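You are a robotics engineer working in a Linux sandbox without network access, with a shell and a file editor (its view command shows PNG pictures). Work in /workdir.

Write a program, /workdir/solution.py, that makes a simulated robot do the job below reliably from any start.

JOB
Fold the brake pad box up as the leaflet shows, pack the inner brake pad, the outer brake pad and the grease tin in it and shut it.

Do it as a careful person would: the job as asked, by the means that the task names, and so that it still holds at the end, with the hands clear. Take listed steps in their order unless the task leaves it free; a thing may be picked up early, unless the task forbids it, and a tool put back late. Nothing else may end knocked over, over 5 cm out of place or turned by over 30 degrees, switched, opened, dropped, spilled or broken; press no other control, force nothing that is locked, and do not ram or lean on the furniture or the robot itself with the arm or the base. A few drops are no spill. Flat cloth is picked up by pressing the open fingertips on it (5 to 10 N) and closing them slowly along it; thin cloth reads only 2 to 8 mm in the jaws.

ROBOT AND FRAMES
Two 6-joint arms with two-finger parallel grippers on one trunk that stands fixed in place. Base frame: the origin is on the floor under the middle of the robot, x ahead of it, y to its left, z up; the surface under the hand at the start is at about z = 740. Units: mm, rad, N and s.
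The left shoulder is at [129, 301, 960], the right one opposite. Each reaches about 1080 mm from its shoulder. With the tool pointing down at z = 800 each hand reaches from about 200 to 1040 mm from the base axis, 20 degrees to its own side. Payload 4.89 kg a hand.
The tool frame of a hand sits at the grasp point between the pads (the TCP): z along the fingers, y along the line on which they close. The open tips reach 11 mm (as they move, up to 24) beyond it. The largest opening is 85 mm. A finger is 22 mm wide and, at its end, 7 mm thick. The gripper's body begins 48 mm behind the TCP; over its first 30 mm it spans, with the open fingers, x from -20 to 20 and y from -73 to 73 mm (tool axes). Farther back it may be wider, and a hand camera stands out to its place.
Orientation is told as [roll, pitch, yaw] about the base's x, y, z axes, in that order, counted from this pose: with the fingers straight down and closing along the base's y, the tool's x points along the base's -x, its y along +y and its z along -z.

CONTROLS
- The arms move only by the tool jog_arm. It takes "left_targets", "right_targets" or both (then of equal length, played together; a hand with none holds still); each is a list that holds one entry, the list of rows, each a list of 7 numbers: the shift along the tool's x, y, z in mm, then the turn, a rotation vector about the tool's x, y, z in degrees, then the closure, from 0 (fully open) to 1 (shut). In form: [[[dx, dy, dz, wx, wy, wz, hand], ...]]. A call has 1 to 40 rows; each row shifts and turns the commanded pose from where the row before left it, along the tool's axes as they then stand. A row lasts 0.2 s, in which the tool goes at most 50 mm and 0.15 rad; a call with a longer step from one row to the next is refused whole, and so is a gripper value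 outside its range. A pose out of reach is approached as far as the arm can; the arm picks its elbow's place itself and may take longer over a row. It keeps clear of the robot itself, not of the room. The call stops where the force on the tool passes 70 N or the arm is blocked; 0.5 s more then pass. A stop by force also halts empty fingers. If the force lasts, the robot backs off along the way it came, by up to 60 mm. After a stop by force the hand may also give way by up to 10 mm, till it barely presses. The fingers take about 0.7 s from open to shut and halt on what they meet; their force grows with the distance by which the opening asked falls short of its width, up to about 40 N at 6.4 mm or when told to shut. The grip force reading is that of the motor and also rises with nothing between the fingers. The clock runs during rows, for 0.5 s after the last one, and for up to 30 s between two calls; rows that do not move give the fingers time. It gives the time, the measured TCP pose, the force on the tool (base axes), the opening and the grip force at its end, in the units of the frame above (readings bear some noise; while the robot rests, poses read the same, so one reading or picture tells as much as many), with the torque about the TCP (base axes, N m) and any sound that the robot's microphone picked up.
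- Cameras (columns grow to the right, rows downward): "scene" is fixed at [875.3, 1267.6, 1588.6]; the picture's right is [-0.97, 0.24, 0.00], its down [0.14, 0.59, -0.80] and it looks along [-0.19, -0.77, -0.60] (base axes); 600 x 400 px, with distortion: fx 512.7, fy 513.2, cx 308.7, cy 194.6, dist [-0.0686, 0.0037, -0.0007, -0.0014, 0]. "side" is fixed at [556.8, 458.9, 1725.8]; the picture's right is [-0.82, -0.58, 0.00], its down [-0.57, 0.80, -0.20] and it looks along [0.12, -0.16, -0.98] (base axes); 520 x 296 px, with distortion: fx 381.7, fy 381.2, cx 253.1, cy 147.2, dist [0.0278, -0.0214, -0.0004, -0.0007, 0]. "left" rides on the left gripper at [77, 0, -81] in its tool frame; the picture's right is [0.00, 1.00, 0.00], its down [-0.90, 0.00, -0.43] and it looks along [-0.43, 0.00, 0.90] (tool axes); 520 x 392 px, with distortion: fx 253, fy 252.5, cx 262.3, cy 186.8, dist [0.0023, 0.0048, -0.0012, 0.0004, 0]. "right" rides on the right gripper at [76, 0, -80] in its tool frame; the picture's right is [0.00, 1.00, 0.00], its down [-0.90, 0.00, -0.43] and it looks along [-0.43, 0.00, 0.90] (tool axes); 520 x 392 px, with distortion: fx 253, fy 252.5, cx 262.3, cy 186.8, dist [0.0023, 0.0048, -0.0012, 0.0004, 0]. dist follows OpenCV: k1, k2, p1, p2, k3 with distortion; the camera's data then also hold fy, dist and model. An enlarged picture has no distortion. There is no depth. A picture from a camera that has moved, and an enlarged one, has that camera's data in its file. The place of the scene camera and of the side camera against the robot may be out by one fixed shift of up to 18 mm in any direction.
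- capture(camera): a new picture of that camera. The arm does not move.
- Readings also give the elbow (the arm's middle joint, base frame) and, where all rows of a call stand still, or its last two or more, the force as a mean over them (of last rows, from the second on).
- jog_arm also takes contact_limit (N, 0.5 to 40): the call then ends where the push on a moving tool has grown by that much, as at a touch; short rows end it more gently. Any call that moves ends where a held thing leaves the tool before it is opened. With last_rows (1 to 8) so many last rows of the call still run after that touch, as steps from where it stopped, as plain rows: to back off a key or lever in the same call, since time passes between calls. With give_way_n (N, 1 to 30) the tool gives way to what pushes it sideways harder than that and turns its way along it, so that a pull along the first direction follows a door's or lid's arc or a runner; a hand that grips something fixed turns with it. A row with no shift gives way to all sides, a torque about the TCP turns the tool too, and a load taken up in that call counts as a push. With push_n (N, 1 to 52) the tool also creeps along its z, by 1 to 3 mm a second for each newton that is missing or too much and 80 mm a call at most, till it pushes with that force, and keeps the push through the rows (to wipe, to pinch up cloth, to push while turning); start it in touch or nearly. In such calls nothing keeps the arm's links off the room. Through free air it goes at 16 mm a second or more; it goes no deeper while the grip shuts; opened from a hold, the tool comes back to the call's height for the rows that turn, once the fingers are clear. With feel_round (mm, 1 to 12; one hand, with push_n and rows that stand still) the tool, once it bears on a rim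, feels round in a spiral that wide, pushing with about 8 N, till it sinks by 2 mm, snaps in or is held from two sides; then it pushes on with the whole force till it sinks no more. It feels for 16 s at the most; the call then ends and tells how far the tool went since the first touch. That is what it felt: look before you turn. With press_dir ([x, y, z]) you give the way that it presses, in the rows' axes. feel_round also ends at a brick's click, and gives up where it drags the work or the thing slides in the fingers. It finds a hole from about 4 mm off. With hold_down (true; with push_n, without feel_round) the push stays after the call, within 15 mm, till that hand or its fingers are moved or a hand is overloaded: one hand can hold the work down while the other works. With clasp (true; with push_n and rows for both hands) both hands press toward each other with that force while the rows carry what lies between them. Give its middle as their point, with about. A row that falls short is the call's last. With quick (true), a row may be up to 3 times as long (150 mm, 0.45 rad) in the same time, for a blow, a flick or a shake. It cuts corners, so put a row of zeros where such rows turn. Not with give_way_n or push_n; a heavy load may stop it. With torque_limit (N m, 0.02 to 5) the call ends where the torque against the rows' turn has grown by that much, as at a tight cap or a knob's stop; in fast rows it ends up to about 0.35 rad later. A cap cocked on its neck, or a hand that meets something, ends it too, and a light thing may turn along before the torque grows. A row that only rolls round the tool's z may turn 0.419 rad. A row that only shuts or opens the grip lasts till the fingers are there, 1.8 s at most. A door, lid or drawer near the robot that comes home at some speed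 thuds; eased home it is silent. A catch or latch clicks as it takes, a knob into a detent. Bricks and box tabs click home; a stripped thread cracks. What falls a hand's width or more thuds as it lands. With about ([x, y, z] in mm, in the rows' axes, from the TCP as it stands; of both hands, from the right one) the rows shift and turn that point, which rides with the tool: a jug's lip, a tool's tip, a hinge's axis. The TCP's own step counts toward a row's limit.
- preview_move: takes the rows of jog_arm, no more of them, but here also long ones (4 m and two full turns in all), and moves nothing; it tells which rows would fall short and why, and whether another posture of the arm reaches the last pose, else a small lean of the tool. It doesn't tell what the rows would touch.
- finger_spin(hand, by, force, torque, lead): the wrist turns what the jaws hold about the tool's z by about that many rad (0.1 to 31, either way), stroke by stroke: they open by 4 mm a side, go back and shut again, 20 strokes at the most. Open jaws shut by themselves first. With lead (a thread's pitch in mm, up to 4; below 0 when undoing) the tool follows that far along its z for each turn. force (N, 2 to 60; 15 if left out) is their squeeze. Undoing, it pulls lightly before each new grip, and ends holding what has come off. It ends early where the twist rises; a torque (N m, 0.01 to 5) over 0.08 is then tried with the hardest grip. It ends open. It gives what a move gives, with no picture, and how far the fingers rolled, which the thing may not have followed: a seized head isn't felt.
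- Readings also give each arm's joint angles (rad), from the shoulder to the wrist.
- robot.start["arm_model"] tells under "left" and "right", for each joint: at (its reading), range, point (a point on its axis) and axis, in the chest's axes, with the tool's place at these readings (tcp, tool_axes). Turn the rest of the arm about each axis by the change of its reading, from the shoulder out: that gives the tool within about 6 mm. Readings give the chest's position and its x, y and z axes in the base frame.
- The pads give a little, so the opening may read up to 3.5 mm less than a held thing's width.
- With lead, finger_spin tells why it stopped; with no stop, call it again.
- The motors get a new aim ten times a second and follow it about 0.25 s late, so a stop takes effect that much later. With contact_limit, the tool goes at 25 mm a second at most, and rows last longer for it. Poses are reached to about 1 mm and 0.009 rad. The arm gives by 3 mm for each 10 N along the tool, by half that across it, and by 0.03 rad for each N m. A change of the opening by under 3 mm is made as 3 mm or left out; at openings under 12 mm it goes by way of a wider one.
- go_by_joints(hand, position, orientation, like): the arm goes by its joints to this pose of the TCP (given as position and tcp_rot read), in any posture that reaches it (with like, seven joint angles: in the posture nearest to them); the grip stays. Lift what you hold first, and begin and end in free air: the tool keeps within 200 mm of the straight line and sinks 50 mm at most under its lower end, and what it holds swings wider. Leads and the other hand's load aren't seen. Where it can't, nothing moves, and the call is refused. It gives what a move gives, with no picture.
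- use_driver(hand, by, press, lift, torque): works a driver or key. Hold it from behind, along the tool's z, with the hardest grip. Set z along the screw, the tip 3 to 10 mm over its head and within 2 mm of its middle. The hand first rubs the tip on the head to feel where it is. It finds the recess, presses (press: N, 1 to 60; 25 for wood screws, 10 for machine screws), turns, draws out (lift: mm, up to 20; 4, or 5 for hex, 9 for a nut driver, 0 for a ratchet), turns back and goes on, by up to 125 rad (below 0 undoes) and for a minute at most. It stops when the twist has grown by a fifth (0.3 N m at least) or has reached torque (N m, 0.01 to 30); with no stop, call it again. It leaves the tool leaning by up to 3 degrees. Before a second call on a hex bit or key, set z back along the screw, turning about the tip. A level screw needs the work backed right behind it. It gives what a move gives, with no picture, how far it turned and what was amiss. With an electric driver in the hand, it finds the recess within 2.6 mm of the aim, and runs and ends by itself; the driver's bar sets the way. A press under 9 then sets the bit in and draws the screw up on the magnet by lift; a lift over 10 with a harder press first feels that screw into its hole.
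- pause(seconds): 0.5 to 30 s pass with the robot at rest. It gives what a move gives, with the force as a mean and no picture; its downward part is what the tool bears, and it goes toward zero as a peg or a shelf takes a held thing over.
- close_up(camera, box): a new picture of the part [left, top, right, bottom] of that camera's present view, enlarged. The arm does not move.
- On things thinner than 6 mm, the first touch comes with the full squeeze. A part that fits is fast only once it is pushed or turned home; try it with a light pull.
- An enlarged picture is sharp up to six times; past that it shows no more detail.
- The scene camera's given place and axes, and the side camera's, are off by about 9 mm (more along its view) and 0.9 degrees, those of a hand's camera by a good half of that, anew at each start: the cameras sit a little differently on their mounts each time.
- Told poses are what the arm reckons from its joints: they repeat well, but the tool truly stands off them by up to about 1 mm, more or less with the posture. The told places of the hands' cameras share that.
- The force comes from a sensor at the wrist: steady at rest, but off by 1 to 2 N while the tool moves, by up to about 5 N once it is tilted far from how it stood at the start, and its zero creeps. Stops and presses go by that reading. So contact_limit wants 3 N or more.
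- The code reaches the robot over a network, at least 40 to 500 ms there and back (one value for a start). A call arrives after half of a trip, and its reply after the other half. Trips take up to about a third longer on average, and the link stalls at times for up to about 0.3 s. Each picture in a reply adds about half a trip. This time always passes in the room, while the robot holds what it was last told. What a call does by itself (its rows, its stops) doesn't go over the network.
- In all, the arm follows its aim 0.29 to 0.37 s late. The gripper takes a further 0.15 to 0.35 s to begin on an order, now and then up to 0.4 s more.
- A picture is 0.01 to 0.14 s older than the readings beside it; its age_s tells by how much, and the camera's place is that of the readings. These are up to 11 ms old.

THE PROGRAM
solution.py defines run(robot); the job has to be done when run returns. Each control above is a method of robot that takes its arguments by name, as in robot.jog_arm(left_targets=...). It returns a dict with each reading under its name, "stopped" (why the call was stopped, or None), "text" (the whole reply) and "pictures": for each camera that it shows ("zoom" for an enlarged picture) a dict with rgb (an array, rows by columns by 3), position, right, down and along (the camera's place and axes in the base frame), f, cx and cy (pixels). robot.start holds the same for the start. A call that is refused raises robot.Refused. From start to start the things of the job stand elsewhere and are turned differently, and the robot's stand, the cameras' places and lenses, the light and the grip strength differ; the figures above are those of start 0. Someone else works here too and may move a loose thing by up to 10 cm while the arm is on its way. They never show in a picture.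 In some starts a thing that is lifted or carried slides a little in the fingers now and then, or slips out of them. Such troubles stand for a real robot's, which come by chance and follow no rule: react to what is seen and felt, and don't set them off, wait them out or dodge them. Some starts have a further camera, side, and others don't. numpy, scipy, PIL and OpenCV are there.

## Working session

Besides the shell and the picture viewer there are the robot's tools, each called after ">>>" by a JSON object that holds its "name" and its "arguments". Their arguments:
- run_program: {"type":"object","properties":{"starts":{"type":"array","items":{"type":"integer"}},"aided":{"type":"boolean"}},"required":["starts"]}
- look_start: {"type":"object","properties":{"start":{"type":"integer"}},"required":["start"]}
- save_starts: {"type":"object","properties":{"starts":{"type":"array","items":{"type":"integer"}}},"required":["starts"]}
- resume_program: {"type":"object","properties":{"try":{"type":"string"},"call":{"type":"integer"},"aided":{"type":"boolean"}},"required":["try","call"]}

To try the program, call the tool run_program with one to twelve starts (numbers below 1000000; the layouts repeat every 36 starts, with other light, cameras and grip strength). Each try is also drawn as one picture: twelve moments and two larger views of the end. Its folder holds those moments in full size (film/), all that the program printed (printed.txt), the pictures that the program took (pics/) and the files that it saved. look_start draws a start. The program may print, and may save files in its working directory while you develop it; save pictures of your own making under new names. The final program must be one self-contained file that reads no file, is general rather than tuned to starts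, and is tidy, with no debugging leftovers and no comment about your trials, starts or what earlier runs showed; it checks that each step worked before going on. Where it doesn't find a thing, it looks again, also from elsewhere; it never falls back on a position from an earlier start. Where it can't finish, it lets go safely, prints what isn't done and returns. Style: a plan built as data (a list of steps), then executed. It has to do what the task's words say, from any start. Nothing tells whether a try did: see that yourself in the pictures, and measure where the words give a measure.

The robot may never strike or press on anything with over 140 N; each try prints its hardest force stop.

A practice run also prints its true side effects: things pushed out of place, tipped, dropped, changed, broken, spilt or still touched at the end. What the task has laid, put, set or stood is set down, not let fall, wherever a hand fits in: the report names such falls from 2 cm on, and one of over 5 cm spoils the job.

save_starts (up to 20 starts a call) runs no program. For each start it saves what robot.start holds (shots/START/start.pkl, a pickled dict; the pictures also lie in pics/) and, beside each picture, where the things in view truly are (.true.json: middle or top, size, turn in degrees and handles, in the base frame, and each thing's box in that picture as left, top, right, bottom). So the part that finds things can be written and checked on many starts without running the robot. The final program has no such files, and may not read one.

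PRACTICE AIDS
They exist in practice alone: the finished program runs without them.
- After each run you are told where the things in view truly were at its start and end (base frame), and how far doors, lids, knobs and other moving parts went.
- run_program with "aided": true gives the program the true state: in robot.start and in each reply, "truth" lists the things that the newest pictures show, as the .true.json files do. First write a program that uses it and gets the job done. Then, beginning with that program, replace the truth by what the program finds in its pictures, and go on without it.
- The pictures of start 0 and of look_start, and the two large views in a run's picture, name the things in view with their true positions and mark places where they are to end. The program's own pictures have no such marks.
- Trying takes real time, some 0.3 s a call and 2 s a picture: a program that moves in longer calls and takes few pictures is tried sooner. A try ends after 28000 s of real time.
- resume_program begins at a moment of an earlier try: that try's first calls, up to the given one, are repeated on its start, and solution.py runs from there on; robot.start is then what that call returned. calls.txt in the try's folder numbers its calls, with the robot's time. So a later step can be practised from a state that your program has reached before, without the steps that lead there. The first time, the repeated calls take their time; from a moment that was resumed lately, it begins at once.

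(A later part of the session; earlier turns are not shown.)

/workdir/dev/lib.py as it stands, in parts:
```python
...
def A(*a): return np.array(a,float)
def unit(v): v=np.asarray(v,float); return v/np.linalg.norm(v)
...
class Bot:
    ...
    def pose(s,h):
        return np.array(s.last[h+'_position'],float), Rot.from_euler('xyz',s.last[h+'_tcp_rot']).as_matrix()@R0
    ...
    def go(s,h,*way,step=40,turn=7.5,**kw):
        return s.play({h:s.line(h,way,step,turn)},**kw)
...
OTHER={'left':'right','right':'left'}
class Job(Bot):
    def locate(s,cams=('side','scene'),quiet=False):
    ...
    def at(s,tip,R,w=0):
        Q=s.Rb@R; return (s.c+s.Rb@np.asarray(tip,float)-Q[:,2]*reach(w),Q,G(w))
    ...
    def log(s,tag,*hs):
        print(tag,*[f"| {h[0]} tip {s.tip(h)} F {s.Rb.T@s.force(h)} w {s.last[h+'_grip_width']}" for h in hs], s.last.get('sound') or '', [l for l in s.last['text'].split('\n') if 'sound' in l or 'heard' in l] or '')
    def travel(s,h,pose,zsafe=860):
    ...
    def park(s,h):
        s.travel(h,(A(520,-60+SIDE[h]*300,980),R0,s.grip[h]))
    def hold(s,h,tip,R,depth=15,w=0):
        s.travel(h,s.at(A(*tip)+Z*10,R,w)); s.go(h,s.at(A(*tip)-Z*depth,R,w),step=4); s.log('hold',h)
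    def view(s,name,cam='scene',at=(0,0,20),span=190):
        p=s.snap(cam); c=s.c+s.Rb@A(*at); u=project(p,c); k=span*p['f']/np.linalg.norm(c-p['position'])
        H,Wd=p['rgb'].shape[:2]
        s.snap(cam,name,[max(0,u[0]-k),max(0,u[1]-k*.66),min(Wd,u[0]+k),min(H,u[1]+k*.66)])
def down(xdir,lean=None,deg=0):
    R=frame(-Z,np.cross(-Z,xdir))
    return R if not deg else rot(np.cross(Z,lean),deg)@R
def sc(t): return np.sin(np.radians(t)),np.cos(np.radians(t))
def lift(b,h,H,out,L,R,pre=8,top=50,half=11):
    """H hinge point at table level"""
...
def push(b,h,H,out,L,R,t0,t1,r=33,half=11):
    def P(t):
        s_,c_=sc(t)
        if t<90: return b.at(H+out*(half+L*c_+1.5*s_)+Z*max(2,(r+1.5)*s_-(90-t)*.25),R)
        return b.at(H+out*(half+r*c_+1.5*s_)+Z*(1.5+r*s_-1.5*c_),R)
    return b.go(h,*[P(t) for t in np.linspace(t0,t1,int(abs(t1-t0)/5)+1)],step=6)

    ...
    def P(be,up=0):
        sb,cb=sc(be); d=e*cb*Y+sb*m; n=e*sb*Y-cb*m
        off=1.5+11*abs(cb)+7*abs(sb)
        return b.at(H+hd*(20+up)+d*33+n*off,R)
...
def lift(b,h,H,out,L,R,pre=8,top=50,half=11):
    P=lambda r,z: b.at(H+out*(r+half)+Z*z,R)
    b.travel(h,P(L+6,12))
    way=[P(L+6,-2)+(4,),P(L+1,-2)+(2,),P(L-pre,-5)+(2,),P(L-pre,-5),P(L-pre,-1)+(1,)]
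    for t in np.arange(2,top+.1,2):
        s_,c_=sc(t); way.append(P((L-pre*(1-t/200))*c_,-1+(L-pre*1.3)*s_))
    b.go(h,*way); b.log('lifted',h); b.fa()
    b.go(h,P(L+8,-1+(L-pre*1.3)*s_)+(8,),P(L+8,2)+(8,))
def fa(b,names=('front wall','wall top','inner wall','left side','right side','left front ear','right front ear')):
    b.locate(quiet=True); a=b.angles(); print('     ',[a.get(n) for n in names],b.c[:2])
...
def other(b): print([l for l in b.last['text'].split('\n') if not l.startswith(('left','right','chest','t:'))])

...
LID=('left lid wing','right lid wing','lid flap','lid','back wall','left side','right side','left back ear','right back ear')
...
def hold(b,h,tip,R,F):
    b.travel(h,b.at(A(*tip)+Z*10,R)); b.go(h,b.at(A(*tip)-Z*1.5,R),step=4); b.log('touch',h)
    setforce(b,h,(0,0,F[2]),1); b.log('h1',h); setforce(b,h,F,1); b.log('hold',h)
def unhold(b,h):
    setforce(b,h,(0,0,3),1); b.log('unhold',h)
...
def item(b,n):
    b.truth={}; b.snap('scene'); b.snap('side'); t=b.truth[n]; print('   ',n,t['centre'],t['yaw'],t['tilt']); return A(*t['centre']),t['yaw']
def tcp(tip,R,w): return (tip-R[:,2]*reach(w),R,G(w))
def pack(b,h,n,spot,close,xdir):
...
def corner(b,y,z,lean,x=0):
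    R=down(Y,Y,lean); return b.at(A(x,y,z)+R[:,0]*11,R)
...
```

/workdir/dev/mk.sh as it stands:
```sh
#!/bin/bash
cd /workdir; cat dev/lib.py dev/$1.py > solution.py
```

```bash
cd /workdir; head -14 runs/040_start23/printed.txt | cut -c1-250; python3 - <<'E'
import pickle,numpy as np
np.set_printoptions(precision=1,suppress=True)
f=open('runs/040_start23/forces.pkl','rb')
for i in range(12):
    d,st=pickle.load(f); print(i,[(h[0],d[h][0][0],d[h][1][0]) for h in d],st)
E
```

```text
cmd restored
    box [ 635.  -116.7] 93.1 tilt 0 {'L lid wing': 102, 'L back ear': 86, 'L side': 91, 'lid flap': 103, 'lid': 13, 'R lid wing': 102, 'R side': 91, 'wall top': 90, 'R back ear': 86}
grip | r tip [-84.3 193.1  32. ] F [ 0.6 -0.4  1. ] w 2.8  
      [102.6, 102.5, 102.6, 13.3, 0.0, 90.9, 90.8, 86.2, 86.5] [ 635.  -116.7]
up | r tip [-85.2 105.6 121.7] F [-0.6  2.5 -0.7] w 3.2  
      [100.6, 102.5, 102.6, 41.7, 25.9, 90.9, 90.8, 86.2, 86.5] [ 648.2 -112.6]
back | r tip [-84.4 150.3  96.5] F [ 1.5 -1.4 -2.1] w 3.2  
      [101.9, 102.5, 102.6, 23.8, 22.7, 90.9, 90.8, 86.2, 86.4] [ 652.9 -110.9]
      [99.3, 102.5, 102.6, 17.1, 7.1, 90.9, 90.8, 86.2, 86.4] [ 654.1 -111. ]
  short left 95.8  -413.0, 1381.1]
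left joints allow a turn about the tool's z of: [0.524, -5.411]
chest position: [0.1, -0.2, 959.9]
chest axes: [[1.0, -0.0001, -0.0001], [0.0001, 1.0, 0.0001], [0.0001, -0.0001, 1.0]]
stop | l tip [  7.2 -83.4  40.1] F [ 3.2 -4.  37.7] w 0.0  
0 [('l', array([520., 240., 980.]), array([520.1, 240.4, 980.3])), ('r', array([ 409.6, -202.1,  832.3]), array([ 411.1, -201.6,  831.7]))] None
1 [('l', array([520., 240., 980.]), array([520.3, 240.4, 980.2])), ('r', array([ 432.6, -208. ,  794.1]), array([ 434.4, -208. ,  792.7]))] None
2 [('l', array([520., 240., 980.]), array([520.3, 240.4, 980.2])), ('r', array([ 432.6, -208. ,  794.1]), array([ 434.3, -208.1,  792.7]))] None
3 [('l', array([520., 240., 980.]), array([520.3, 240.4, 980.2])), ('r', array([ 544.5, -201.9,  883. ]), array([ 545.7, -203.1,  882.7]))] None
4 [('l', array([520., 240., 980.]), array([520.5, 240.4, 980. ])), ('r', array([ 505. , -205.6,  862.2]), array([ 507.6, -205.8,  860.5]))] None
5 [('l', array([520., 240., 980.]), array([520.3, 240.4, 980.2])), ('r', array([ 511. , -205.7,  862.2]), array([ 512.4, -206.6,  861.9]))] None
6 [('l', array([520., 240., 980.]), array([520.3, 240.4, 980.2])), ('r', array([ 514.8, -197.4,  911.4]), array([ 516.5, -197.6,  911.3]))] None
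7 [('l', array([520., 240., 980.]), array([520.4, 240.1, 980.1])), ('r', array([ 421.7, -287. ,  914.2]), array([ 423.1, -287.5,  913.1]))] None
8 [('l', array([744.3, -81.9, 867.2]), array([744.3, -81.9, 867.2])), ('r', array([ 421.7, -287. ,  914.2]), array([ 422.9, -287.8,  913. ]))] None
9 [('l', array([ 746.7, -101. ,  774. ]), array([744.4, -93.8, 802.9])), ('r', array([ 421.7, -287. ,  914.2]), array([ 422. , -287.1,  913.4]))] None
10 [('l', array([ 746.7, -101. ,  774. ]), array([744.3, -94. , 802.9])), ('r', array([ 386.9, -139.7,  829. ]), array([ 388.9, -140.5,  827.3]))] None
11 [('l', array([ 746.7, -101. ,  774. ]), array([744.3, -94.1, 802.9])), ('r', array([ 435.3, -134.5,  865.4]), array([ 436.9, -134.8,  865. ]))] None
```

```bash
cd /workdir
cat >> dev/lib.py <<'E'
def arc(b,H,r,t,lean): s_,c_=sc(t); return corner(b,*(A(*H)+r*A(c_,s_)+1.5*A(s_,-c_)),lean)
def raise_lid(b,h='right'):
    R=down(Y); P=lambda y,z: b.at((0,y+11,z),R); L=139
    b.travel(h,P(263,12)); b.go(h,P(263,-1),P(253,-1),step=3); b.log('pre',h)
    b.go(h,*[P(117+(L-3)*sc(t)[1],-1+(L-7)*sc(t)[0]) for t in (1,2,4,6,9,12,16,20,24,28,32,35)],step=10); b.log('up',h); b.fa(LID)
    b.go(h,P(265,72),step=6); b.fa(LID)
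    b.go(h,corner(b,262,10.5,25),corner(b,244,10.5,25),step=8); b.log('in',h); b.fa(LID)
    for seg in ((6,9,12,16,20),(25,30,35,40),(48,56,64),(72,80,88,94)):
        b.go(h,*[arc(b,(74,1.5),np.interp(t,[40,80],[170,160]),t,25) for t in seg],step=8); b.log(f'lid {seg[-1]}',h); b.fa(LID)
    b.r.pause(seconds=4); b.go(h,*[arc(b,(74,1.5),160,t,25) for t in (80,70,60,50,40)]); b.go(h,corner(b,250,110,25)); b.fa(LID)
E
cat > dev/e22.py <<'E'
def run(robot):
    b=Job(robot); b.locate()
    hold(b,'left',(0,-35,3),down(X,X,15),(0,-3,25))
    raise_lid(b)
    b.travel('right',b.at((-250,250,200),down(Y)),zsafe=900); unhold(b,'left'); b.travel('left',b.at((300,0,200),down(X)),zsafe=960); b.park('left'); b.park('right'); b.locate(); b.view('v0',at=(0,50,50),span=230)
    pack(b,'right','inner brake pad',(49,3),X,Y)
    pack(b,'right','outer brake pad',(-49,3),X,Y)
    pack(b,'right','grease tin',(0,3),Y,-X)
    b.travel('right',b.at((-250,0,200),down(-X))); b.locate()
E
dev/mk.sh e22
```

```text
(no output)
```

>>> {"name": "resume_program", "arguments": {"try": "037_start23", "call": 255, "aided": true}}

```text
start 23: the program ran to its end; ended at 711 s after 91 calls; force stops 0; side effects: none; picture: runs/041_start23/film.png
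truly, at the start (base frame, mm): brake pad box middle [624.0, -117.0, 741.0], turned 91.0 degrees; inner brake pad middle [1053.0, -308.0, 749.0], turned -116.0 degrees; brake pad box inside top [622.0, -117.0, 743.0], turned 91.0 degrees; outer brake pad middle [889.0, -267.0, 749.0], turned -6.0 degrees; grease tin middle [752.0, -313.0, 749.0], turned -32.0 degrees; box leaflet middle [718.0, -519.0, 873.0], turned -178.0 degrees; brake pad box right back ear middle [527.0, -6.0, 741.0], turned to 0.0 degrees (shut 90.0, open 0.0); brake pad box right side middle [622.0, -4.0, 741.0], turned to 0.0 degrees (shut 90.0, open 0.0); brake pad box right lid wing middle [433.0, -17.0, 741.0], turned to 0.0 degrees (shut 90.0, open 0.0); brake pad box back wall middle [528.0, -119.0, 741.0], turned to -0.0 degrees (shut 90.0, open 0.0); brake pad box right front ear middle [720.0, -3.0, 741.0], turned to -0.0 degrees (shut 90.0, open 0.0); brake pad box lid middle [438.0, -120.0, 741.0], turned to 0.0 degrees (shut 90.0, open 0.0); brake pad box front wall middle [720.0, -116.0, 741.0], turned to -0.0 degrees (shut 90.0, open 0.0); brake pad box left back ear middle [531.0, -231.0, 741.0], turned to 0.0 degrees (shut 90.0, open 0.0); brake pad box wall top middle [745.0, -115.0, 741.0], turned to -0.0 degrees (shut 90.0, open 0.0); brake pad box left side middle [626.0, -230.0, 741.0], turned to 0.0 degrees (shut 90.0, open 0.0)
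truly, at the end (base frame, mm): brake pad box middle [634.0, -116.0, 741.0], turned 93.0 degrees; inner brake pad middle [629.0, -67.0, 752.0], turned -177.0 degrees; brake pad box inside top [632.0, -116.0, 743.0], turned 93.0 degrees; outer brake pad middle [634.0, -165.0, 752.0], turned 3.0 degrees; grease tin middle [633.0, -117.0, 752.0], turned 52.0 degrees; box leaflet middle [712.0, -537.0, 873.0], turned -179.0 degrees; brake pad box left side middle [639.0, -207.0, 763.0], turned to 90.8 degrees (shut 90.0, open 0.0); brake pad box left lid wing middle [492.0, -207.0, 824.0], turned to 102.5 degrees (shut 90.0, open 0.0); brake pad box left back ear middle [565.0, -186.0, 763.0], turned to 86.5 degrees (shut 90.0, open 0.0); brake pad box wall top middle [705.0, -112.0, 785.0], turned to 90.4 degrees (shut 90.0, open 0.0); brake pad box right lid wing middle [483.0, -40.0, 824.0], turned to 102.5 degrees (shut 90.0, open 0.0); brake pad box lid flap middle [450.0, -126.0, 873.0], turned to 102.9 degrees (shut 90.0, open 0.0); brake pad box inner wall middle [701.0, -112.0, 763.0], turned to 88.6 degrees (shut 90.0, open 0.0); brake pad box front wall middle [708.0, -112.0, 763.0], turned to 89.3 degrees (shut 90.0, open 0.0); brake pad box lid middle [477.0, -124.0, 812.0], turned to 28.9 degrees (shut 90.0, open 0.0); brake pad box back wall middle [540.0, -121.0, 750.0], turned to 22.4 degrees (shut 90.0, open 0.0)
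truly, parts that move: brake pad box right back ear turns from 90 (shut) to 0 (open) degrees: 0 at the start, 0 to 87.5 on the way, 86.8 at the end; brake pad box right side turns from 90 (shut) to 0 (open) degrees: 0 at the start, 0 to 91.1 on the way, 90.8 at the end; brake pad box right lid wing turns from 90 (shut) to 0 (open) degrees: 0 at the start, 0 to 102.6 on the way, 102.5 at the end; brake pad box back wall turns from 90 (shut) to 0 (open) degrees: -0 at the start, -0.1 to 49.5 on the way, 22.4 at the end; brake pad box right front ear turns from 90 (shut) to 0 (open) degrees: -0 at the start, -0 to -0 on the way, -0 at the end; brake pad box lid turns from 90 (shut) to 0 (open) degrees: 0 at the start, 0 to 57.7 on the way, 28.9 at the end; brake pad box front wall turns from 90 (shut) to 0 (open) degrees: -0 at the start, -0 to 89.3 on the way, 89.3 at the end; brake pad box left back ear turns from 90 (shut) to 0 (open) degrees: 0 at the start, 0 to 86.6 on the way, 86.5 at the end
.5 -0.  -0.1] w 0.0  
      [102.5, 102.5, 102.9, 12.5, None, 91.6, 91.1, 86.2, 86.5] [ 634.  -115.3]
lid 20 | r tip [  0.1 242.7  52.7] F [ 0.1 -0.2 -0.7] w 0.0  
      [102.5, 102.5, 102.9, 21.7, None, 91.6, 91.1, 86.2, 86.5] [ 634.  -115.3]
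lid 40 | r tip [  0.2 214.5 103.9] F [ 0.2  0.8 -0.9] w 0.0  
      [102.5, 102.5, 102.9, 32.5, None, 91.6, 91.1, 86.2, 86.5] [ 634.  -115.3]
lid 64 | r tip [  0.2 155.7 143.4] F [ 1.3  0.5 -0.5] w 0.0  
      [102.5, 102.5, 102.9, 45.9, 29.3, 91.5, 91.0, None, 86.5] [ 634.  -115.2]
lid 94 | r tip [ -0.1  74.2 156.6] F [0.9 0.6 0.2] w 0.0  
      [102.5, 102.5, 102.9, 57.7, 49.5, 91.5, 91.0, None, 87.5] [ 634.  -115.2]
      [None, 102.5, 102.9, 29.4, 22.8, 91.5, 91.0, 86.6, 86.8] [ 633.  -115.2]
unhold | l tip [ -1.6 -36.3   5.4] F [ 0.8 -0.2  1.2] w 0.0  
    box [ 634. -116.] 93.1 tilt 0 {'L lid wing': 102, 'lid flap': 103, 'L back ear': 87, 'L side': 92, 'lid': 29, 'R lid wing': 102, 'back wall': 23, 'R side': 91, 'wall top': 90, 'R back ear': 87}
    inner brake pad [943.0, -321.0, 749.0] -118.0 0
grip | r tip [-221.5 -298.8    0.5] F [-0.2  0.5  0.1] w 44.9  
25.1
lifted | r tip [-221.7 -298.6   29.8] F [ 0.   0.  -3.1] w 44.9  
[0.0, 0.02, 0.03]
set | r tip [48.7  1.5  3.9] F [-1.9  2.1  6.1] w 44.9  
open | r tip [48.8  1.5  5.3] F [-0.2 -0.5  1. ] w 51.5  
    inner brake pad [629.0, -67.0, 752.0] -177.0 0
      [89.3, 90.4, 88.6, 91.5, 90.8, None, None] [ 634.  -115.2]
    outer brake pad [887.0, -267.0, 749.0] -6.0 0
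grip | r tip [-165.4 -246.     0.5] F [-0.1  0.4  0.5] w 44.9  
25.5
lifted | r tip [-165.6 -245.7   30. ] F [ 0.1  0.2 -2.9] w 44.9  
[-0.03, 0.01, 0.02]
set | r tip [-49.1   0.9   3.7] F [0.3 1.3 5.5] w 44.9  
open | r tip [-49.1   1.    4.9] F [ 0.7 -0.2  0.8] w 51.5  
    outer brake pad [634.0, -165.0, 752.0] 3.0 0
      [89.3, 90.4, 88.6, 90.8, 90.8, None, None] [ 634.  -115.8]
    grease tin [752.0, -313.0, 749.0] -32.0 0
grip | r tip [-202.8 -109.1    0.9] F [0.3 0.2 3.2] w 46.0  
24.9
lifted | r tip [-202.8 -108.5   30. ] F [ 0.3 -0.1 -0.7] w 46.0  
[-0.07, 0.04, 0.01]
set | r tip [0.2 0.9 3.6] F [-0.5  1.6  8.2] w 46.0  
open | r tip [0.3 0.8 5. ] F [ 0.6 -0.1  0.5] w 53.1  
    grease tin [633.0, -117.0, 752.0] 52.0 0
      [89.3, 90.4, 88.6, 90.8, 90.8, None, None] [ 634.  -115.8]
    box [ 634.  -115.9] 93.1 tilt 0 {'L side': 91, 'L lid wing': 102, 'L back ear': 86, 'wall top': 90, 'R lid wing': 102, 'lid flap': 103, 'inner wall': 89, 'front wall': 89, 'lid': 29, 'back wall': 22}
```

```bash
cd /workdir
tail -3 runs/041_start23/calls.txt
cat >> dev/lib.py <<'E'
def backstop(b,h):
    R=down(-Y,-Y,13); P=lambda y,z:b.at(A(0,y,z)+R[:,0]*11,R)
    b.travel(h,P(-87,8),zsafe=900); b.go(h,P(-74.5,8),step=3); b.log('stop',h)
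def shut(b,h):
    b.travel(h,corner(b,250,100,25),zsafe=950)
    b.go(h,*[arc(b,(74,1.5),158,t,25) for t in (35,45,55,62,68)],step=8); b.log('edge',h,'left'); b.fa(LID)
    for seg in (((114,100),),((106,60),),((99,38),),((91,33),),((82,35),(74.5,38))):
        b.go(h,*[corner(b,y,z,25) for y,z in seg],step=5); b.log(f'{seg[-1]}',h,'left'); b.fa(LID)
    print('resume',b.last['t']); b.r.pause(seconds=4)
    for seg in (((3,100,25),(10,128,25),(20,135,22)),((30,142,18),(40,150,14)),((44,160,8),(46,168,4)),((47,175,0),),((48,181,0),),((48,186,0),)):
        b.go(h,*[arc(b,(73,44.5),*s) for s in seg],step=3); b.log(f'{seg[-1]}',h,'left'); b.fa(LID); other(b)
E
cat > dev/e23.py <<'E'
def run(robot):
    b=Job(robot); b.locate(); h='right'
    backstop(b,'left'); b.locate()
    b.travel(h,b.at((-200,250,200),down(Y)),zsafe=950)
    shut(b,h)
    b.view('v1',at=(0,0,40),span=160)
    b.r.pause(seconds=6); b.go(h,(b.cmd[h][0]+Z*70,None),step=4); b.fa(LID); b.r.pause(seconds=5); b.fa(LID); b.view('v2',at=(0,0,40),span=160)
E
dev/mk.sh e23
```

```text
344 709.7 s jog_arm
345 710.1 s capture
346 710.5 s capture
```

>>> {"name": "resume_program", "arguments": {"try": "041_start23", "call": 344, "aided": true}}

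```text
start 23: the program ran to its end; ended at 765 s after 34 calls; force stops 1, the hardest at 73 N; side effects: pad box front is still touched; pad box lid is still touched; picture: runs/042_start23/film.png
truly, at the start (base frame, mm): brake pad box middle [624.0, -117.0, 741.0], turned 91.0 degrees; inner brake pad middle [1053.0, -308.0, 749.0], turned -116.0 degrees; brake pad box inside top [622.0, -117.0, 743.0], turned 91.0 degrees; outer brake pad middle [889.0, -267.0, 749.0], turned -6.0 degrees; grease tin middle [752.0, -313.0, 749.0], turned -32.0 degrees; box leaflet middle [718.0, -519.0, 873.0], turned -178.0 degrees; brake pad box right back ear middle [527.0, -6.0, 741.0], turned to 0.0 degrees (shut 90.0, open 0.0); brake pad box right side middle [622.0, -4.0, 741.0], turned to 0.0 degrees (shut 90.0, open 0.0); brake pad box right lid wing middle [433.0, -17.0, 741.0], turned to 0.0 degrees (shut 90.0, open 0.0); brake pad box back wall middle [528.0, -119.0, 741.0], turned to -0.0 degrees (shut 90.0, open 0.0); brake pad box right front ear middle [720.0, -3.0, 741.0], turned to -0.0 degrees (shut 90.0, open 0.0); brake pad box lid middle [438.0, -120.0, 741.0], turned to 0.0 degrees (shut 90.0, open 0.0); brake pad box front wall middle [720.0, -116.0, 741.0], turned to -0.0 degrees (shut 90.0, open 0.0); brake pad box left back ear middle [531.0, -231.0, 741.0], turned to 0.0 degrees (shut 90.0, open 0.0); brake pad box wall top middle [745.0, -115.0, 741.0], turned to -0.0 degrees (shut 90.0, open 0.0); brake pad box left side middle [626.0, -230.0, 741.0], turned to 0.0 degrees (shut 90.0, open 0.0)
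truly, at the end (base frame, mm): brake pad box middle [657.0, -110.0, 752.0], turned 93.0 degrees; inner brake pad middle [664.0, -60.0, 761.0], turned -178.0 degrees; brake pad box inside top [656.0, -110.0, 754.0], turned 93.0 degrees; outer brake pad middle [670.0, -161.0, 761.0], turned 6.0 degrees; grease tin middle [658.0, -112.0, 762.0], turned 53.0 degrees; brake pad box front wall middle [734.0, -106.0, 763.0], turned to 89.3 degrees (shut 90.0, open 0.0); brake pad box wall top middle [733.0, -106.0, 784.0], turned to 90.3 degrees (shut 90.0, open 0.0); brake pad box inner wall middle [727.0, -106.0, 764.0], turned to 88.8 degrees (shut 90.0, open 0.0); brake pad box back wall middle [587.0, -114.0, 784.0], turned to 91.1 degrees (shut 90.0, open 0.0); brake pad box lid middle [640.0, -111.0, 854.0], turned to 35.8 degrees (shut 90.0, open 0.0); brake pad box right back ear middle [591.0, -46.0, 782.0], turned to 101.9 degrees (shut 90.0, open 0.0); brake pad box right lid wing middle [648.0, -27.0, 844.0], turned to 102.4 degrees (shut 90.0, open 0.0); brake pad box left lid wing middle [658.0, -194.0, 844.0], turned to 102.4 degrees (shut 90.0, open 0.0); brake pad box right side middle [655.0, -19.0, 773.0], turned to 90.2 degrees (shut 90.0, open 0.0); brake pad box left side middle [665.0, -201.0, 773.0], turned to 90.3 degrees (shut 90.0, open 0.0); brake pad box lid flap middle [697.0, -108.0, 888.0], turned to 103.4 degrees (shut 90.0, open 0.0)
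truly, parts that move: brake pad box right back ear turns from 90 (shut) to 0 (open) degrees: 0 at the start, 0 to 117.8 on the way, 101.9 at the end; brake pad box right side turns from 90 (shut) to 0 (open) degrees: 0 at the start, 0 to 91.1 on the way, 90.2 at the end; brake pad box right lid wing turns from 90 (shut) to 0 (open) degrees: 0 at the start, 0 to 102.6 on the way, 102.4 at the end; brake pad box back wall turns from 90 (shut) to 0 (open) degrees: -0 at the start, -0.1 to 91.8 on the way, 91.1 at the end; brake pad box right front ear turns from 90 (shut) to 0 (open) degrees: -0 at the start, -0 to -0 on the way, -0 at the end; brake pad box lid turns from 90 (shut) to 0 (open) degrees: 0 at the start, 0 to 57.7 on the way, 35.8 at the end; brake pad box front wall turns from 90 (shut) to 0 (open) degrees: -0 at the start, -0 to 90.6 on the way, 89.3 at the end; brake pad box left back ear turns from 90 (shut) to 0 (open) degrees: 0 at the start, 0 to 104.2 on the way, 104.2 at the end
cmd restored
    box [ 634.  -115.9] 93.1 tilt 0 {'L side': 91, 'L lid wing': 102, 'L back ear': 86, 'wall top': 90, 'R lid wing': 102, 'lid flap': 103, 'inner wall': 89, 'front wall': 89, 'lid': 29, 'back wall': 22}
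stop | l tip [ -0.1 -86.9   5.4] F [ 0.2 -0.5 -0.7] w 0.0  
    box [ 634.  -115.8] 93.1 tilt 0 {'front wall': 89, 'inner wall': 89, 'wall top': 90, 'R side': 91, 'L side': 91, 'R back ear': 87, 'L back ear': 86, 'back wall': 22, 'lid': 29, 'R lid wing': 102}
edge | r tip [  0.5 143.5 142.1] F [ 0.5 -0.   0.1] w 0.0 | l tip [ -0.3 -86.6   5.9] F [ 0.1 -0.1 -0.3] w 0.0  
      [102.4, 102.5, 102.9, 41.8, 36.9, 90.8, 90.8, None, 86.8] [ 634.  -115.8]
(114, 100) | r tip [  0.6 122.8  95.2] F [0.4 0.5 1. ] w 0.0 | l tip [ -0.3 -86.6   5.9] F [ 0.   0.2 -0.4] w 0.0  
      [102.4, 102.5, 102.9, 46.8, 39.4, 90.8, 90.8, None, 86.8] [ 634.  -115.8]
(106, 60) | r tip [  0.  115.6  55. ] F [-0.5  2.   2. ] w 0.0 | l tip [ -0.4 -86.5   5.9] F [ 0.   0.  -0.5] w 0.0  
      [102.4, 102.5, 102.9, 47.7, 43.4, 90.8, None, 86.9, 86.9] [ 634.  -115.9]
(99, 38) | r tip [ -0.  109.3  34.7] F [1.1 5.4 4.1] w 0.0 | l tip [ -0.1 -87.2   6.2] F [-0.2 -3.1 -0.5] w 0.0  
      [102.4, 102.5, 102.9, 35.2, 54.0, 90.8, None, 87.6, 87.6] [ 635.  -115.9]
(91, 33) | r tip [  0.7 102.2  34. ] F [ 0.1 10.7 15.7] w 0.0 | l tip [  0.2 -86.9   6.2] F [-0.3 -5.5 -0.3] w 0.0  
      [102.4, 102.5, 102.9, 31.0, 63.5, None, 90.8, 88.1, 88.1] [ 635.9 -115.3]
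(74.5, 38) | r tip [ 0.3 83.3 38.9] F [-1.2  6.  15.3] w 0.0 | l tip [  0.1 -86.5   6.2] F [ 0.4 -6.8 -0.6] w 0.0  
      [None, 102.5, 102.8, 31.0, 90.6, 90.8, 90.8, 90.0, 90.0] [ 636.2 -115.2]
resume 748.3
(20, 135, 22) | r tip [ 0.7 74.2 55.1] F [ 0.3 17.9  3.4] w 0.0 | l tip [  0.4 -89.8   6.1] F [ -0.6 -15.8  -0.6] w 0.0  
      [None, 102.4, 102.8, 31.9, 91.2, 90.5, 90.4, 104.2, 105.3] [ 640.4 -114.4]
[]
(40, 150, 14) | r tip [ 1.5 64.6 65.6] F [ 0.4 48.1 17.4] w 0.0 | l tip [  2.1 -96.1   6.2] F [ -1.1 -43.5  -4.6] w 0.0  
      [None, 102.4, 107.9, 37.4, 91.8, 90.3, 90.2, None, 117.8] [ 650.8 -112. ]
[]
  stopped: stopped in row 6 (right hand): the force on the tool passed its limit at 73 N (the readings are from after the stop); the commanded pose is now the measured one {'right': (array([ 576.9, -114.7,  827.5]), array([-4.9, -0.2, -0.4]))}
```

```bash
cd /workdir
cat >> dev/lib.py <<'E'
def backstop(b,h):
    R=down(-Y,-Y,10); P=lambda y,z:b.at(A(0,y,z)+R[:,0]*11,R)
    b.travel(h,P(-87,30),zsafe=900); b.go(h,P(-75,30),step=3); b.log('stop',h)
def onlid(b,a,be,r,lean): return arc(b,A(74,1.5)+43*A(*sc(a)[::-1]),r,a+be,lean)
def shut(b,h):
    b.travel(h,corner(b,250,100,25),zsafe=950)
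    b.go(h,*[arc(b,(74,1.5),158,t,25) for t in (35,45,55,62,68)],step=8); b.log('edge',h,'left'); b.fa(LID)
    for seg in (((40,44,60,25),(46,40,32,25)),((60,36,30,25),(75,34,30,25)),((88,36,30,25),),((90,45,33,22),(90,60,38,15)),((90,70,42,9),(90,78,45,4)),((90,85,47,0),),((90,90,48,0),),((90,96,48,0),)):
        b.go(h,*[onlid(b,*s) for s in seg],step=4); b.log(f'{seg[-1]}',h,'left'); b.fa(LID); other(b)
E
dev/mk.sh e23
```

```text
(no output)
```

>>> {"name": "resume_program", "arguments": {"try": "041_start23", "call": 344, "aided": true}}

```text
start 23: the program ran to its end; ended at 781 s after 46 calls; force stops 0; side effects: pad box front is still touched; pad box lid is still touched; picture: runs/043_start23/film.png
truly, at the start (base frame, mm): brake pad box middle [624.0, -117.0, 741.0], turned 91.0 degrees; inner brake pad middle [1053.0, -308.0, 749.0], turned -116.0 degrees; brake pad box inside top [622.0, -117.0, 743.0], turned 91.0 degrees; outer brake pad middle [889.0, -267.0, 749.0], turned -6.0 degrees; grease tin middle [752.0, -313.0, 749.0], turned -32.0 degrees; box leaflet middle [718.0, -519.0, 873.0], turned -178.0 degrees; brake pad box right back ear middle [527.0, -6.0, 741.0], turned to 0.0 degrees (shut 90.0, open 0.0); brake pad box right side middle [622.0, -4.0, 741.0], turned to 0.0 degrees (shut 90.0, open 0.0); brake pad box right lid wing middle [433.0, -17.0, 741.0], turned to 0.0 degrees (shut 90.0, open 0.0); brake pad box back wall middle [528.0, -119.0, 741.0], turned to -0.0 degrees (shut 90.0, open 0.0); brake pad box right front ear middle [720.0, -3.0, 741.0], turned to -0.0 degrees (shut 90.0, open 0.0); brake pad box lid middle [438.0, -120.0, 741.0], turned to 0.0 degrees (shut 90.0, open 0.0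); brake pad box front wall middle [720.0, -116.0, 741.0], turned to -0.0 degrees (shut 90.0, open 0.0); brake pad box left back ear middle [531.0, -231.0, 741.0], turned to 0.0 degrees (shut 90.0, open 0.0); brake pad box wall top middle [745.0, -115.0, 741.0], turned to -0.0 degrees (shut 90.0, open 0.0); brake pad box left side middle [626.0, -230.0, 741.0], turned to 0.0 degrees (shut 90.0, open 0.0)
truly, at the end (base frame, mm): brake pad box middle [634.0, -116.0, 741.0], turned 93.0 degrees; inner brake pad middle [630.0, -67.0, 752.0], turned -177.0 degrees; brake pad box inside top [632.0, -116.0, 743.0], turned 93.0 degrees; outer brake pad middle [634.0, -165.0, 752.0], turned 3.0 degrees; grease tin middle [633.0, -117.0, 752.0], turned 52.0 degrees; brake pad box wall top middle [705.0, -112.0, 785.0], turned to 90.4 degrees (shut 90.0, open 0.0); brake pad box front wall middle [708.0, -112.0, 763.0], turned to 89.3 degrees (shut 90.0, open 0.0); brake pad box inner wall middle [701.0, -112.0, 763.0], turned to 88.7 degrees (shut 90.0, open 0.0); brake pad box lid middle [594.0, -118.0, 833.0], turned to 61.0 degrees (shut 90.0, open 0.0); brake pad box lid flap middle [651.0, -115.0, 869.0], turned to 102.6 degrees (shut 90.0, open 0.0); brake pad box right lid wing middle [603.0, -34.0, 824.0], turned to 102.4 degrees (shut 90.0, open 0.0); brake pad box left lid wing middle [612.0, -201.0, 824.0], turned to 102.4 degrees (shut 90.0, open 0.0); brake pad box back wall middle [553.0, -120.0, 762.0], turned to 72.2 degrees (shut 90.0, open 0.0); brake pad box left side middle [639.0, -207.0, 763.0], turned to 90.8 degrees (shut 90.0, open 0.0); brake pad box right side middle [629.0, -25.0, 763.0], turned to 90.8 degrees (shut 90.0, open 0.0); brake pad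 box right back ear middle [559.0, -53.0, 763.0], turned to 88.6 degrees (shut 90.0, open 0.0)
truly, parts that move: brake pad box right back ear turns from 90 (shut) to 0 (open) degrees: 0 at the start, 0 to 90.1 on the way, 88.6 at the end; brake pad box right side turns from 90 (shut) to 0 (open) degrees: 0 at the start, 0 to 90.8 on the way, 90.8 at the end; brake pad box right lid wing turns from 90 (shut) to 0 (open) degrees: 0 at the start, 0 to 102.5 on the way, 102.4 at the end; brake pad box back wall turns from 90 (shut) to 0 (open) degrees: -0 at the start, -0 to 90.6 on the way, 72.2 at the end; brake pad box right front ear turns from 90 (shut) to 0 (open) degrees: -0 at the start, -0 to -0 on the way, -0 at the end; brake pad box lid turns from 90 (shut) to 0 (open) degrees: 0 at the start, 0 to 92.6 on the way, 61 at the end; brake pad box front wall turns from 90 (shut) to 0 (open) degrees: -0 at the start, -0 to 89.3 on the way, 89.3 at the end; brake pad box left back ear turns from 90 (shut) to 0 (open) degrees: 0 at the start, 0 to 90.1 on the way, 90 at the end
cmd restored
    box [ 634.1 -115.8] 93.0 tilt 0 {'L side': 91, 'L lid wing': 102, 'L back ear': 86, 'L front ear': 90, 'wall top': 90, 'R lid wing': 102, 'lid flap': 103, 'inner wall': 89, 'front wall': 89, 'lid': 29}
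stop | l tip [ -0.1 -86.8  28.3] F [ 0.3 -0.5 -0.8] w 0.0  
    box [ 634.  -115.8] 93.1 tilt 0 {'wall top': 90, 'front wall': 89, 'inner wall': 89, 'L front ear': 90, 'L side': 91, 'R side': 91, 'L back ear': 86, 'R back ear': 87, 'back wall': 22, 'lid': 29}
edge | r tip [  0.3 144.1 142.1] F [0.8 0.1 0. ] w 0.0 | l tip [ -0.4 -86.8  28.5] F [ 0.1 -0.1 -0.6] w 0.0  
      [102.4, 102.5, 102.9, 41.7, 36.8, 90.8, 90.8, None, None] [ 634.  -115.8]
(46, 40, 32, 25) | r tip [ -0.1 116.4  59.3] F [1.  1.2 1.9] w 0.0 | l tip [ -0.4 -86.8  28.4] F [-0.  -0.3 -0.6] w 0.0  
      [102.4, 102.5, 102.9, 47.7, 42.7, None, None, 86.9, 86.9] [ 634. -116.]
[]
(75, 34, 30, 25) | r tip [ 0.1 85.8 66.5] F [ 0.4  1.5 -0.1] w 0.0 | l tip [ -0.3 -86.9  28.5] F [ 0.2 -0.6 -0.4] w 0.0  
      [102.4, 102.5, 102.9, 49.8, 67.5, None, None, 88.4, 88.4] [ 634. -116.]
[]
(88, 36, 30, 25) | r tip [ 0.  68.6 65. ] F [0.7 1.1 1.2] w 0.0 | l tip [ -0.3 -87.   28.5] F [ 0.3 -0.8 -0.5] w 0.0  
      [102.4, 102.5, 102.9, 50.3, 81.5, None, None, 89.1, 89.1] [ 634. -116.]
[]
(90, 60, 38, 15) | r tip [ 0.1 51.5 61.6] F [0.9 1.9 1.7] w 0.0 | l tip [ -0.3 -87.   28.5] F [-0.  -0.6 -0.2] w 0.0  
      [102.4, 102.5, 102.9, 59.2, 90.6, None, None, 90.1, 90.1] [ 634. -116.]
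[]
(90, 78, 45, 4) | r tip [ 0.2 40.1 55.1] F [1.2 1.2 2.3] w 0.0 | l tip [ -0.3 -87.   28.5] F [ 0.1 -1.2 -0.3] w 0.0  
      [102.4, 102.5, 102.8, 76.3, 90.6, None, None, 90.0, 90.0] [ 634. -116.]
[]
(90, 85, 47, 0) | r tip [ 0.5 36.9 49.9] F [-0.   1.2  2.5] w 0.0 | l tip [ -0.3 -87.   28.5] F [-0.2 -0.8 -0.3] w 0.0  
      [102.4, 102.4, 102.7, 84.1, 90.6, None, None, 90.0, 90.0] [ 634. -116.]
[]
(90, 90, 48, 0) | r tip [ 0.3 35.3 46.3] F [0.8 1.  2.7] w 0.0 | l tip [ -0.2 -87.   28.5] F [-0.2 -1.1 -0.6] w 0.0  
      [102.4, 102.4, 102.6, 88.5, 90.6, None, None, 90.0, 90.0] [ 634. -116.]
[]
(90, 96, 48, 0) | r tip [ 0.5 35.3 43.7] F [-0.6  1.5  9. ] w 0.0 | l tip [ -0.2 -87.   28.5] F [ 0.  -1.  -0.4] w 0.0  
      [102.4, 102.4, 102.7, 92.6, 90.6, None, 90.8, 90.0, 90.0] [ 634.  -115.8]
[]
      [102.4, 102.4, 102.6, 61.0, 72.2, 90.8, 90.8, None, None] [ 634.  -115.8]
      [102.4, 102.4, 102.6, 61.0, 72.2, 90.8, 90.8, None, None] [ 634.  -115.8]
```

```bash
cd /workdir
cat >> dev/lib.py <<'E'
def lidlift(b,h):
    R=down(Y); P=lambda y,z: b.at((0,y+11,z),R); L=139
    b.travel(h,P(284,12)); b.go(h,P(284,0),P(262,0),P(253,-1),step=3); b.log('pre',h); b.fa(LID)
    b.go(h,*[P(117+(L-3)*sc(t)[1],-1+(L-7)*sc(t)[0]) for t in (1,2,4,6,9,12,16,20,24,28,32,35)],step=10); b.log('up',h); b.fa(LID)
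    b.go(h,P(290,72),step=6); b.fa(LID)
def stand(b,h):
    b.travel(h,corner(b,285,10.5,25)); b.go(h,corner(b,244,10.5,25),step=8); b.log('in',h,OTHER[h]); b.fa(LID)
    b.go(h,*[arc(b,(74,1.5),np.interp(t,[35,68],[170,158]),t,25) for t in (6,9,12,16,20,25,30,35,40,48,56,62,68)],step=8); b.log('edge',h,OTHER[h]); b.fa(LID)
    for seg in (((38,44,60,25),(44,40,32,25)),((60,36,30,25),(75,34,30,25),(88,36,30,25),(90,48,33,22))):
        b.go(h,*[onlid(b,*s) for s in seg],step=4); b.log(f'{seg[-1]}',h,OTHER[h]); b.fa(LID)
def tuck(b,h):
    o=OTHER[h]; R=down(-Y,-Y,4); P=lambda y,z:b.at(A(0,y,z)+R[:,0]*11,R)
    b.go(o,P(-100,40),P(-100,68),step=10)
    b.go(h,onlid(b,90,60,36,18),onlid(b,90,69,38,15),step=4); b.log('low',h,o); b.fa(LID)
    for seg in (((-84,66),(-78,59)),((-71,53),),((-62.5,49),)):
        b.go(o,*[P(*s) for s in seg],step=4); b.log(f'tuck {seg[-1]}',h,o); b.fa(LID)
    b.go(h,onlid(b,90,80,40,10),step=3); b.log('enter',h,o); b.fa(LID)
    b.go(o,P(-100,52),step=8); b.fa(LID)
    for s in ((90,86,44,4),(90,91,46,0),(90,96,48,0)):
        b.go(h,onlid(b,*s),step=3); b.log(f'{s}',h); b.fa(LID); other(b)
E
cat > dev/e24.py <<'E'
def run(robot):
    b=Job(robot); b.locate()
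    for s,h in ((-1,'right'),):
        for s in (-1,1):
            R=down(-X); b.travel(h,b.at((s*(70-11),200,25),R)); b.go(h,b.at((s*(83.1-11),200,25),R),b.at((s*(70-11),200,25),R),step=4); b.fa(LID)
    b.park('right')
    hold(b,'left',(30,170,3),down(X,unit(A(1,-1,0)),20),(0,-4,45)); b.fa(LID)
    h='right'; R=down(Y); H=A(0,255,0)
    lift(b,h,H,Y,34.6,R,pre=6); push(b,h,H,Y,34.6,R,10,110,r=26); b.fa(LID); b.go(h,b.at((0,300,30),R),step=10); b.fa(LID)
    unhold(b,'left'); hold(b,'left',(0,-35,3),down(X,X,15),(0,-3,25))
    lidlift(b,h)
    b.park('right'); unhold(b,'left'); b.park('left'); b.locate()
    c,yaw=item(b,'inner brake pad'); u=unit((c-A(60,-420,0))*A(1,1,0)); R=down(-u,-u,40)
    top=A(c[0],c[1],758+7)
    b.travel(h,tcp(top+Z*15,R,0)); b.go(h,tcp(top-Z*4,R,0),step=3)
    b.go(h,(b.cmd[h][0]-u*105,None),step=8); b.go(h,(b.cmd[h][0]+Z*100,None))
    pack(b,'right','inner brake pad',(49,3),X,Y)
    pack(b,'right','outer brake pad',(-49,3),X,Y)
    pack(b,'right','grease tin',(0,3),Y,-X)
    b.park('right'); b.locate(); print('resume',b.last['t'])
    backstop(b,'left'); stand(b,h); print('resume',b.last['t']); tuck(b,h)
    b.r.pause(seconds=4); b.go(h,(b.cmd[h][0]+Z*70,None),step=4); b.fa(LID); b.r.pause(seconds=10); b.fa(LID); b.park('left'); b.park('right'); b.fa(LID); b.view('v2',at=(0,0,40),span=160)
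E
dev/mk.sh e24
```

```text
(no output)
```

>>> {"name": "resume_program", "arguments": {"try": "034_start23", "call": 208, "aided": true}}

```text
start 23: the program ran to its end; ended at 678 s after 106 calls; force stops 1, the hardest at 70 N; side effects: none; picture: runs/044_start23/film.png
truly, at the start (base frame, mm): brake pad box middle [624.0, -117.0, 741.0], turned 91.0 degrees; inner brake pad middle [1053.0, -308.0, 749.0], turned -116.0 degrees; brake pad box inside top [622.0, -117.0, 743.0], turned 91.0 degrees; outer brake pad middle [889.0, -267.0, 749.0], turned -6.0 degrees; grease tin middle [752.0, -313.0, 749.0], turned -32.0 degrees; box leaflet middle [718.0, -519.0, 873.0], turned -178.0 degrees; brake pad box right back ear middle [527.0, -6.0, 741.0], turned to 0.0 degrees (shut 90.0, open 0.0); brake pad box right side middle [622.0, -4.0, 741.0], turned to 0.0 degrees (shut 90.0, open 0.0); brake pad box right lid wing middle [433.0, -17.0, 741.0], turned to 0.0 degrees (shut 90.0, open 0.0); brake pad box back wall middle [528.0, -119.0, 741.0], turned to -0.0 degrees (shut 90.0, open 0.0); brake pad box right front ear middle [720.0, -3.0, 741.0], turned to -0.0 degrees (shut 90.0, open 0.0); brake pad box lid middle [438.0, -120.0, 741.0], turned to 0.0 degrees (shut 90.0, open 0.0); brake pad box front wall middle [720.0, -116.0, 741.0], turned to -0.0 degrees (shut 90.0, open 0.0); brake pad box left back ear middle [531.0, -231.0, 741.0], turned to 0.0 degrees (shut 90.0, open 0.0); brake pad box wall top middle [745.0, -115.0, 741.0], turned to -0.0 degrees (shut 90.0, open 0.0); brake pad box left side middle [626.0, -230.0, 741.0], turned to 0.0 degrees (shut 90.0, open 0.0)
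truly, at the end (base frame, mm): brake pad box middle [633.0, -119.0, 741.0], turned 94.0 degrees; inner brake pad middle [1002.0, -306.0, 749.0], turned -94.0 degrees; brake pad box inside top [631.0, -119.0, 743.0], turned 94.0 degrees; outer brake pad middle [634.0, -168.0, 752.0], turned 3.0 degrees; grease tin middle [629.0, -119.0, 752.0], turned 53.0 degrees; brake pad box wall top middle [704.0, -114.0, 785.0], turned to 90.4 degrees (shut 90.0, open 0.0); brake pad box front wall middle [707.0, -114.0, 763.0], turned to 89.3 degrees (shut 90.0, open 0.0); brake pad box inner wall middle [700.0, -114.0, 763.0], turned to 88.6 degrees (shut 90.0, open 0.0); brake pad box lid flap middle [375.0, -135.0, 785.0], turned to 57.0 degrees (shut 90.0, open 0.0); brake pad box lid middle [449.0, -130.0, 755.0], turned to 11.3 degrees (shut 90.0, open 0.0); brake pad box left side middle [639.0, -209.0, 763.0], turned to 91.3 degrees (shut 90.0, open 0.0); brake pad box right side middle [627.0, -28.0, 763.0], turned to 91.1 degrees (shut 90.0, open 0.0); brake pad box right lid wing middle [444.0, -46.0, 771.0], turned to 99.1 degrees (shut 90.0, open 0.0); brake pad box left lid wing middle [454.0, -215.0, 771.0], turned to 98.5 degrees (shut 90.0, open 0.0); brake pad box left back ear middle [565.0, -190.0, 762.0], turned to 86.2 degrees (shut 90.0, open 0.0); brake pad box right back ear middle [557.0, -57.0, 762.0], turned to 86.5 degrees (shut 90.0, open 0.0)
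truly, parts that move: brake pad box right back ear turns from 90 (shut) to 0 (open) degrees: 0 at the start, 0 to 86.5 on the way, 86.5 at the end; brake pad box right side turns from 90 (shut) to 0 (open) degrees: 0 at the start, 0 to 91.1 on the way, 91.1 at the end; brake pad box right lid wing turns from 90 (shut) to 0 (open) degrees: 0 at the start, 0 to 102.6 on the way, 99.1 at the end; brake pad box back wall turns from 90 (shut) to 0 (open) degrees: -0 at the start, -0.3 to 0.2 on the way, 0 at the end; brake pad box right front ear turns from 90 (shut) to 0 (open) degrees: -0 at the start, -0 to -0 on the way, -0 at the end; brake pad box lid turns from 90 (shut) to 0 (open) degrees: 0 at the start, 0 to 33.5 on the way, 11.3 at the end; brake pad box front wall turns from 90 (shut) to 0 (open) degrees: -0 at the start, -0 to 89.3 on the way, 89.3 at the end; brake pad box left back ear turns from 90 (shut) to 0 (open) degrees: 0 at the start, 0 to 86.3 on the way, 86.2 at the end
 5.5] F [1.1 0.3 1.6] w 0.0  
    box [ 634.7 -118. ] 93.2 tilt 0 {'L lid wing': 98, 'L back ear': 86, 'L side': 92, 'lid': 12, 'lid flap': 57, 'R lid wing': 99, 'R side': 91, 'wall top': 90, 'R back ear': 86}
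    inner brake pad [1053.0, -308.0, 749.0] -116.0 0
    inner brake pad [1002.0, -306.0, 749.0] -94.0 0
  short right 64.7 hort by 5.0 mm and 0.087 rad)
right joints allow a turn about the tool's z of: [4.363, -1.571]
chest position: [0.1, -0.0, 959.9]
chest axes: [[1.0, 0.0, 0.0002], [0.0, 1.0, 0.0], [-0.0002, 0.0, 1.0]]
  short right 85.1 ort by 10.0 mm and 0.017 rad)
right joints allow a turn about the tool's z of: [4.363, -1.571]
chest position: [0.3, -0.0, 959.9]
chest axes: [[1.0, 0.0, -0.0001], [0.0, 1.0, 0.0], [0.0001, 0.0, 1.0]]
grip | r tip [-210.7 -349.    82. ] F [-0.  -0.5  0. ] w 0.0  
15.2
lifted | r tip [-211.  -346.8  101.5] F [ 0.3 -0.8 -0.4] w 0.0  
[-0.06, 0.13, 0.05]
set | r tip [48.6  4.8  2.2] F [-3.7  9.1 34.7] w 0.0  
open | r tip [48.6  5.1  2.6] F [-1.   0.4  2.9] w 8.1  
    inner brake pad [1002.0, -306.0, 749.0] -94.0 0
      [89.3, 90.5, None, 91.6, 91.1, None, None] [ 634.8 -118. ]
    outer brake pad [889.0, -267.0, 749.0] -6.0 0
grip | r tip [-163.6 -245.    -0.1] F [-0.4  1.8 20.4] w 44.9  
25.3
lifted | r tip [-163.4 -243.    18.5] F [ 0.1  0.1 -2.8] w 44.9  
[-0.04, 0.03, 0.02]
set | r tip [-49.8   2.9   3.4] F [-0.2  5.9 29.4] w 44.9  
open | r tip [-49.7   2.8   5.1] F [ 0.3 -0.1  0.8] w 51.5  
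    outer brake pad [635.0, -168.0, 752.0] 3.0 0
      [89.3, 90.4, None, 91.3, 91.1, None, None] [ 635.  -118.6]
    grease tin [752.0, -313.0, 749.0] -32.0 0
grip | r tip [-200.7 -106.1   -0. ] F [ 1.5  4.  23. ] w 46.0  
24.7
lifted | r tip [-201.3 -104.5   18.8] F [ 0.2  0.1 -0.6] w 46.0  
[-0.04, 0.01, -0.01]
set | r tip [-0.2  4.1  2.8] F [-2.7  8.2 30.3] w 46.0  
open | r tip [-0.1  3.9  4.3] F [ 0.2 -0.   0.6] w 53.1  
    grease tin [631.0, -119.0, 752.0] 53.0 0
      [89.3, 90.4, None, 91.3, 91.1, None, None] [ 635.  -118.6]
    box [ 635.  -118.7] 93.1 tilt 0 {'L lid wing': 98, 'L back ear': 86, 'L side': 91, 'lid': 12, 'lid flap': 57, 'R lid wing': 99, 'wall top': 90, 'R side': 91, 'R back ear': 86}
resume 664.7
stop | l tip [ -0.8 -85.5  28.8] F [ 0.1 -2.1 -0.1] w 0.0  
  stopped: stopped in row 12 (right hand): the force on the tool passed its limit at 70 N (the readings are from after the stop); the commanded pose is now the measured one {'right': (array([ 328. , -135.2,  766.2]), array([0.7, 1. , 2.6]))}
```

```bash
cd /workdir
grep -n "66[0-9]\.[0-9] s" runs/044_start23/calls.txt
cat > dev/e25.py <<'E'
def run(robot):
    b=Job(robot); b.locate(); h='right'
    for k in b.cmd: b.cmd[k]=b.pose(k)
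    backstop(b,'left'); b.travel(h,corner(b,285,40,25)); b.cmd[h]=b.pose(h); stand(b,h); print('resume',b.last['t']); tuck(b,h)
    b.r.pause(seconds=4); b.go(h,(b.cmd[h][0]+Z*70,None),step=4); b.fa(LID); b.r.pause(seconds=10); b.fa(LID); b.park('left'); b.park('right'); b.fa(LID); b.view('v2',at=(0,0,40),span=160)
E
dev/mk.sh e25
```

```text
308:308 660.1 s capture
309:309 664.7 s jog_arm
310:310 665.0 s capture
311:311 665.5 s capture
```

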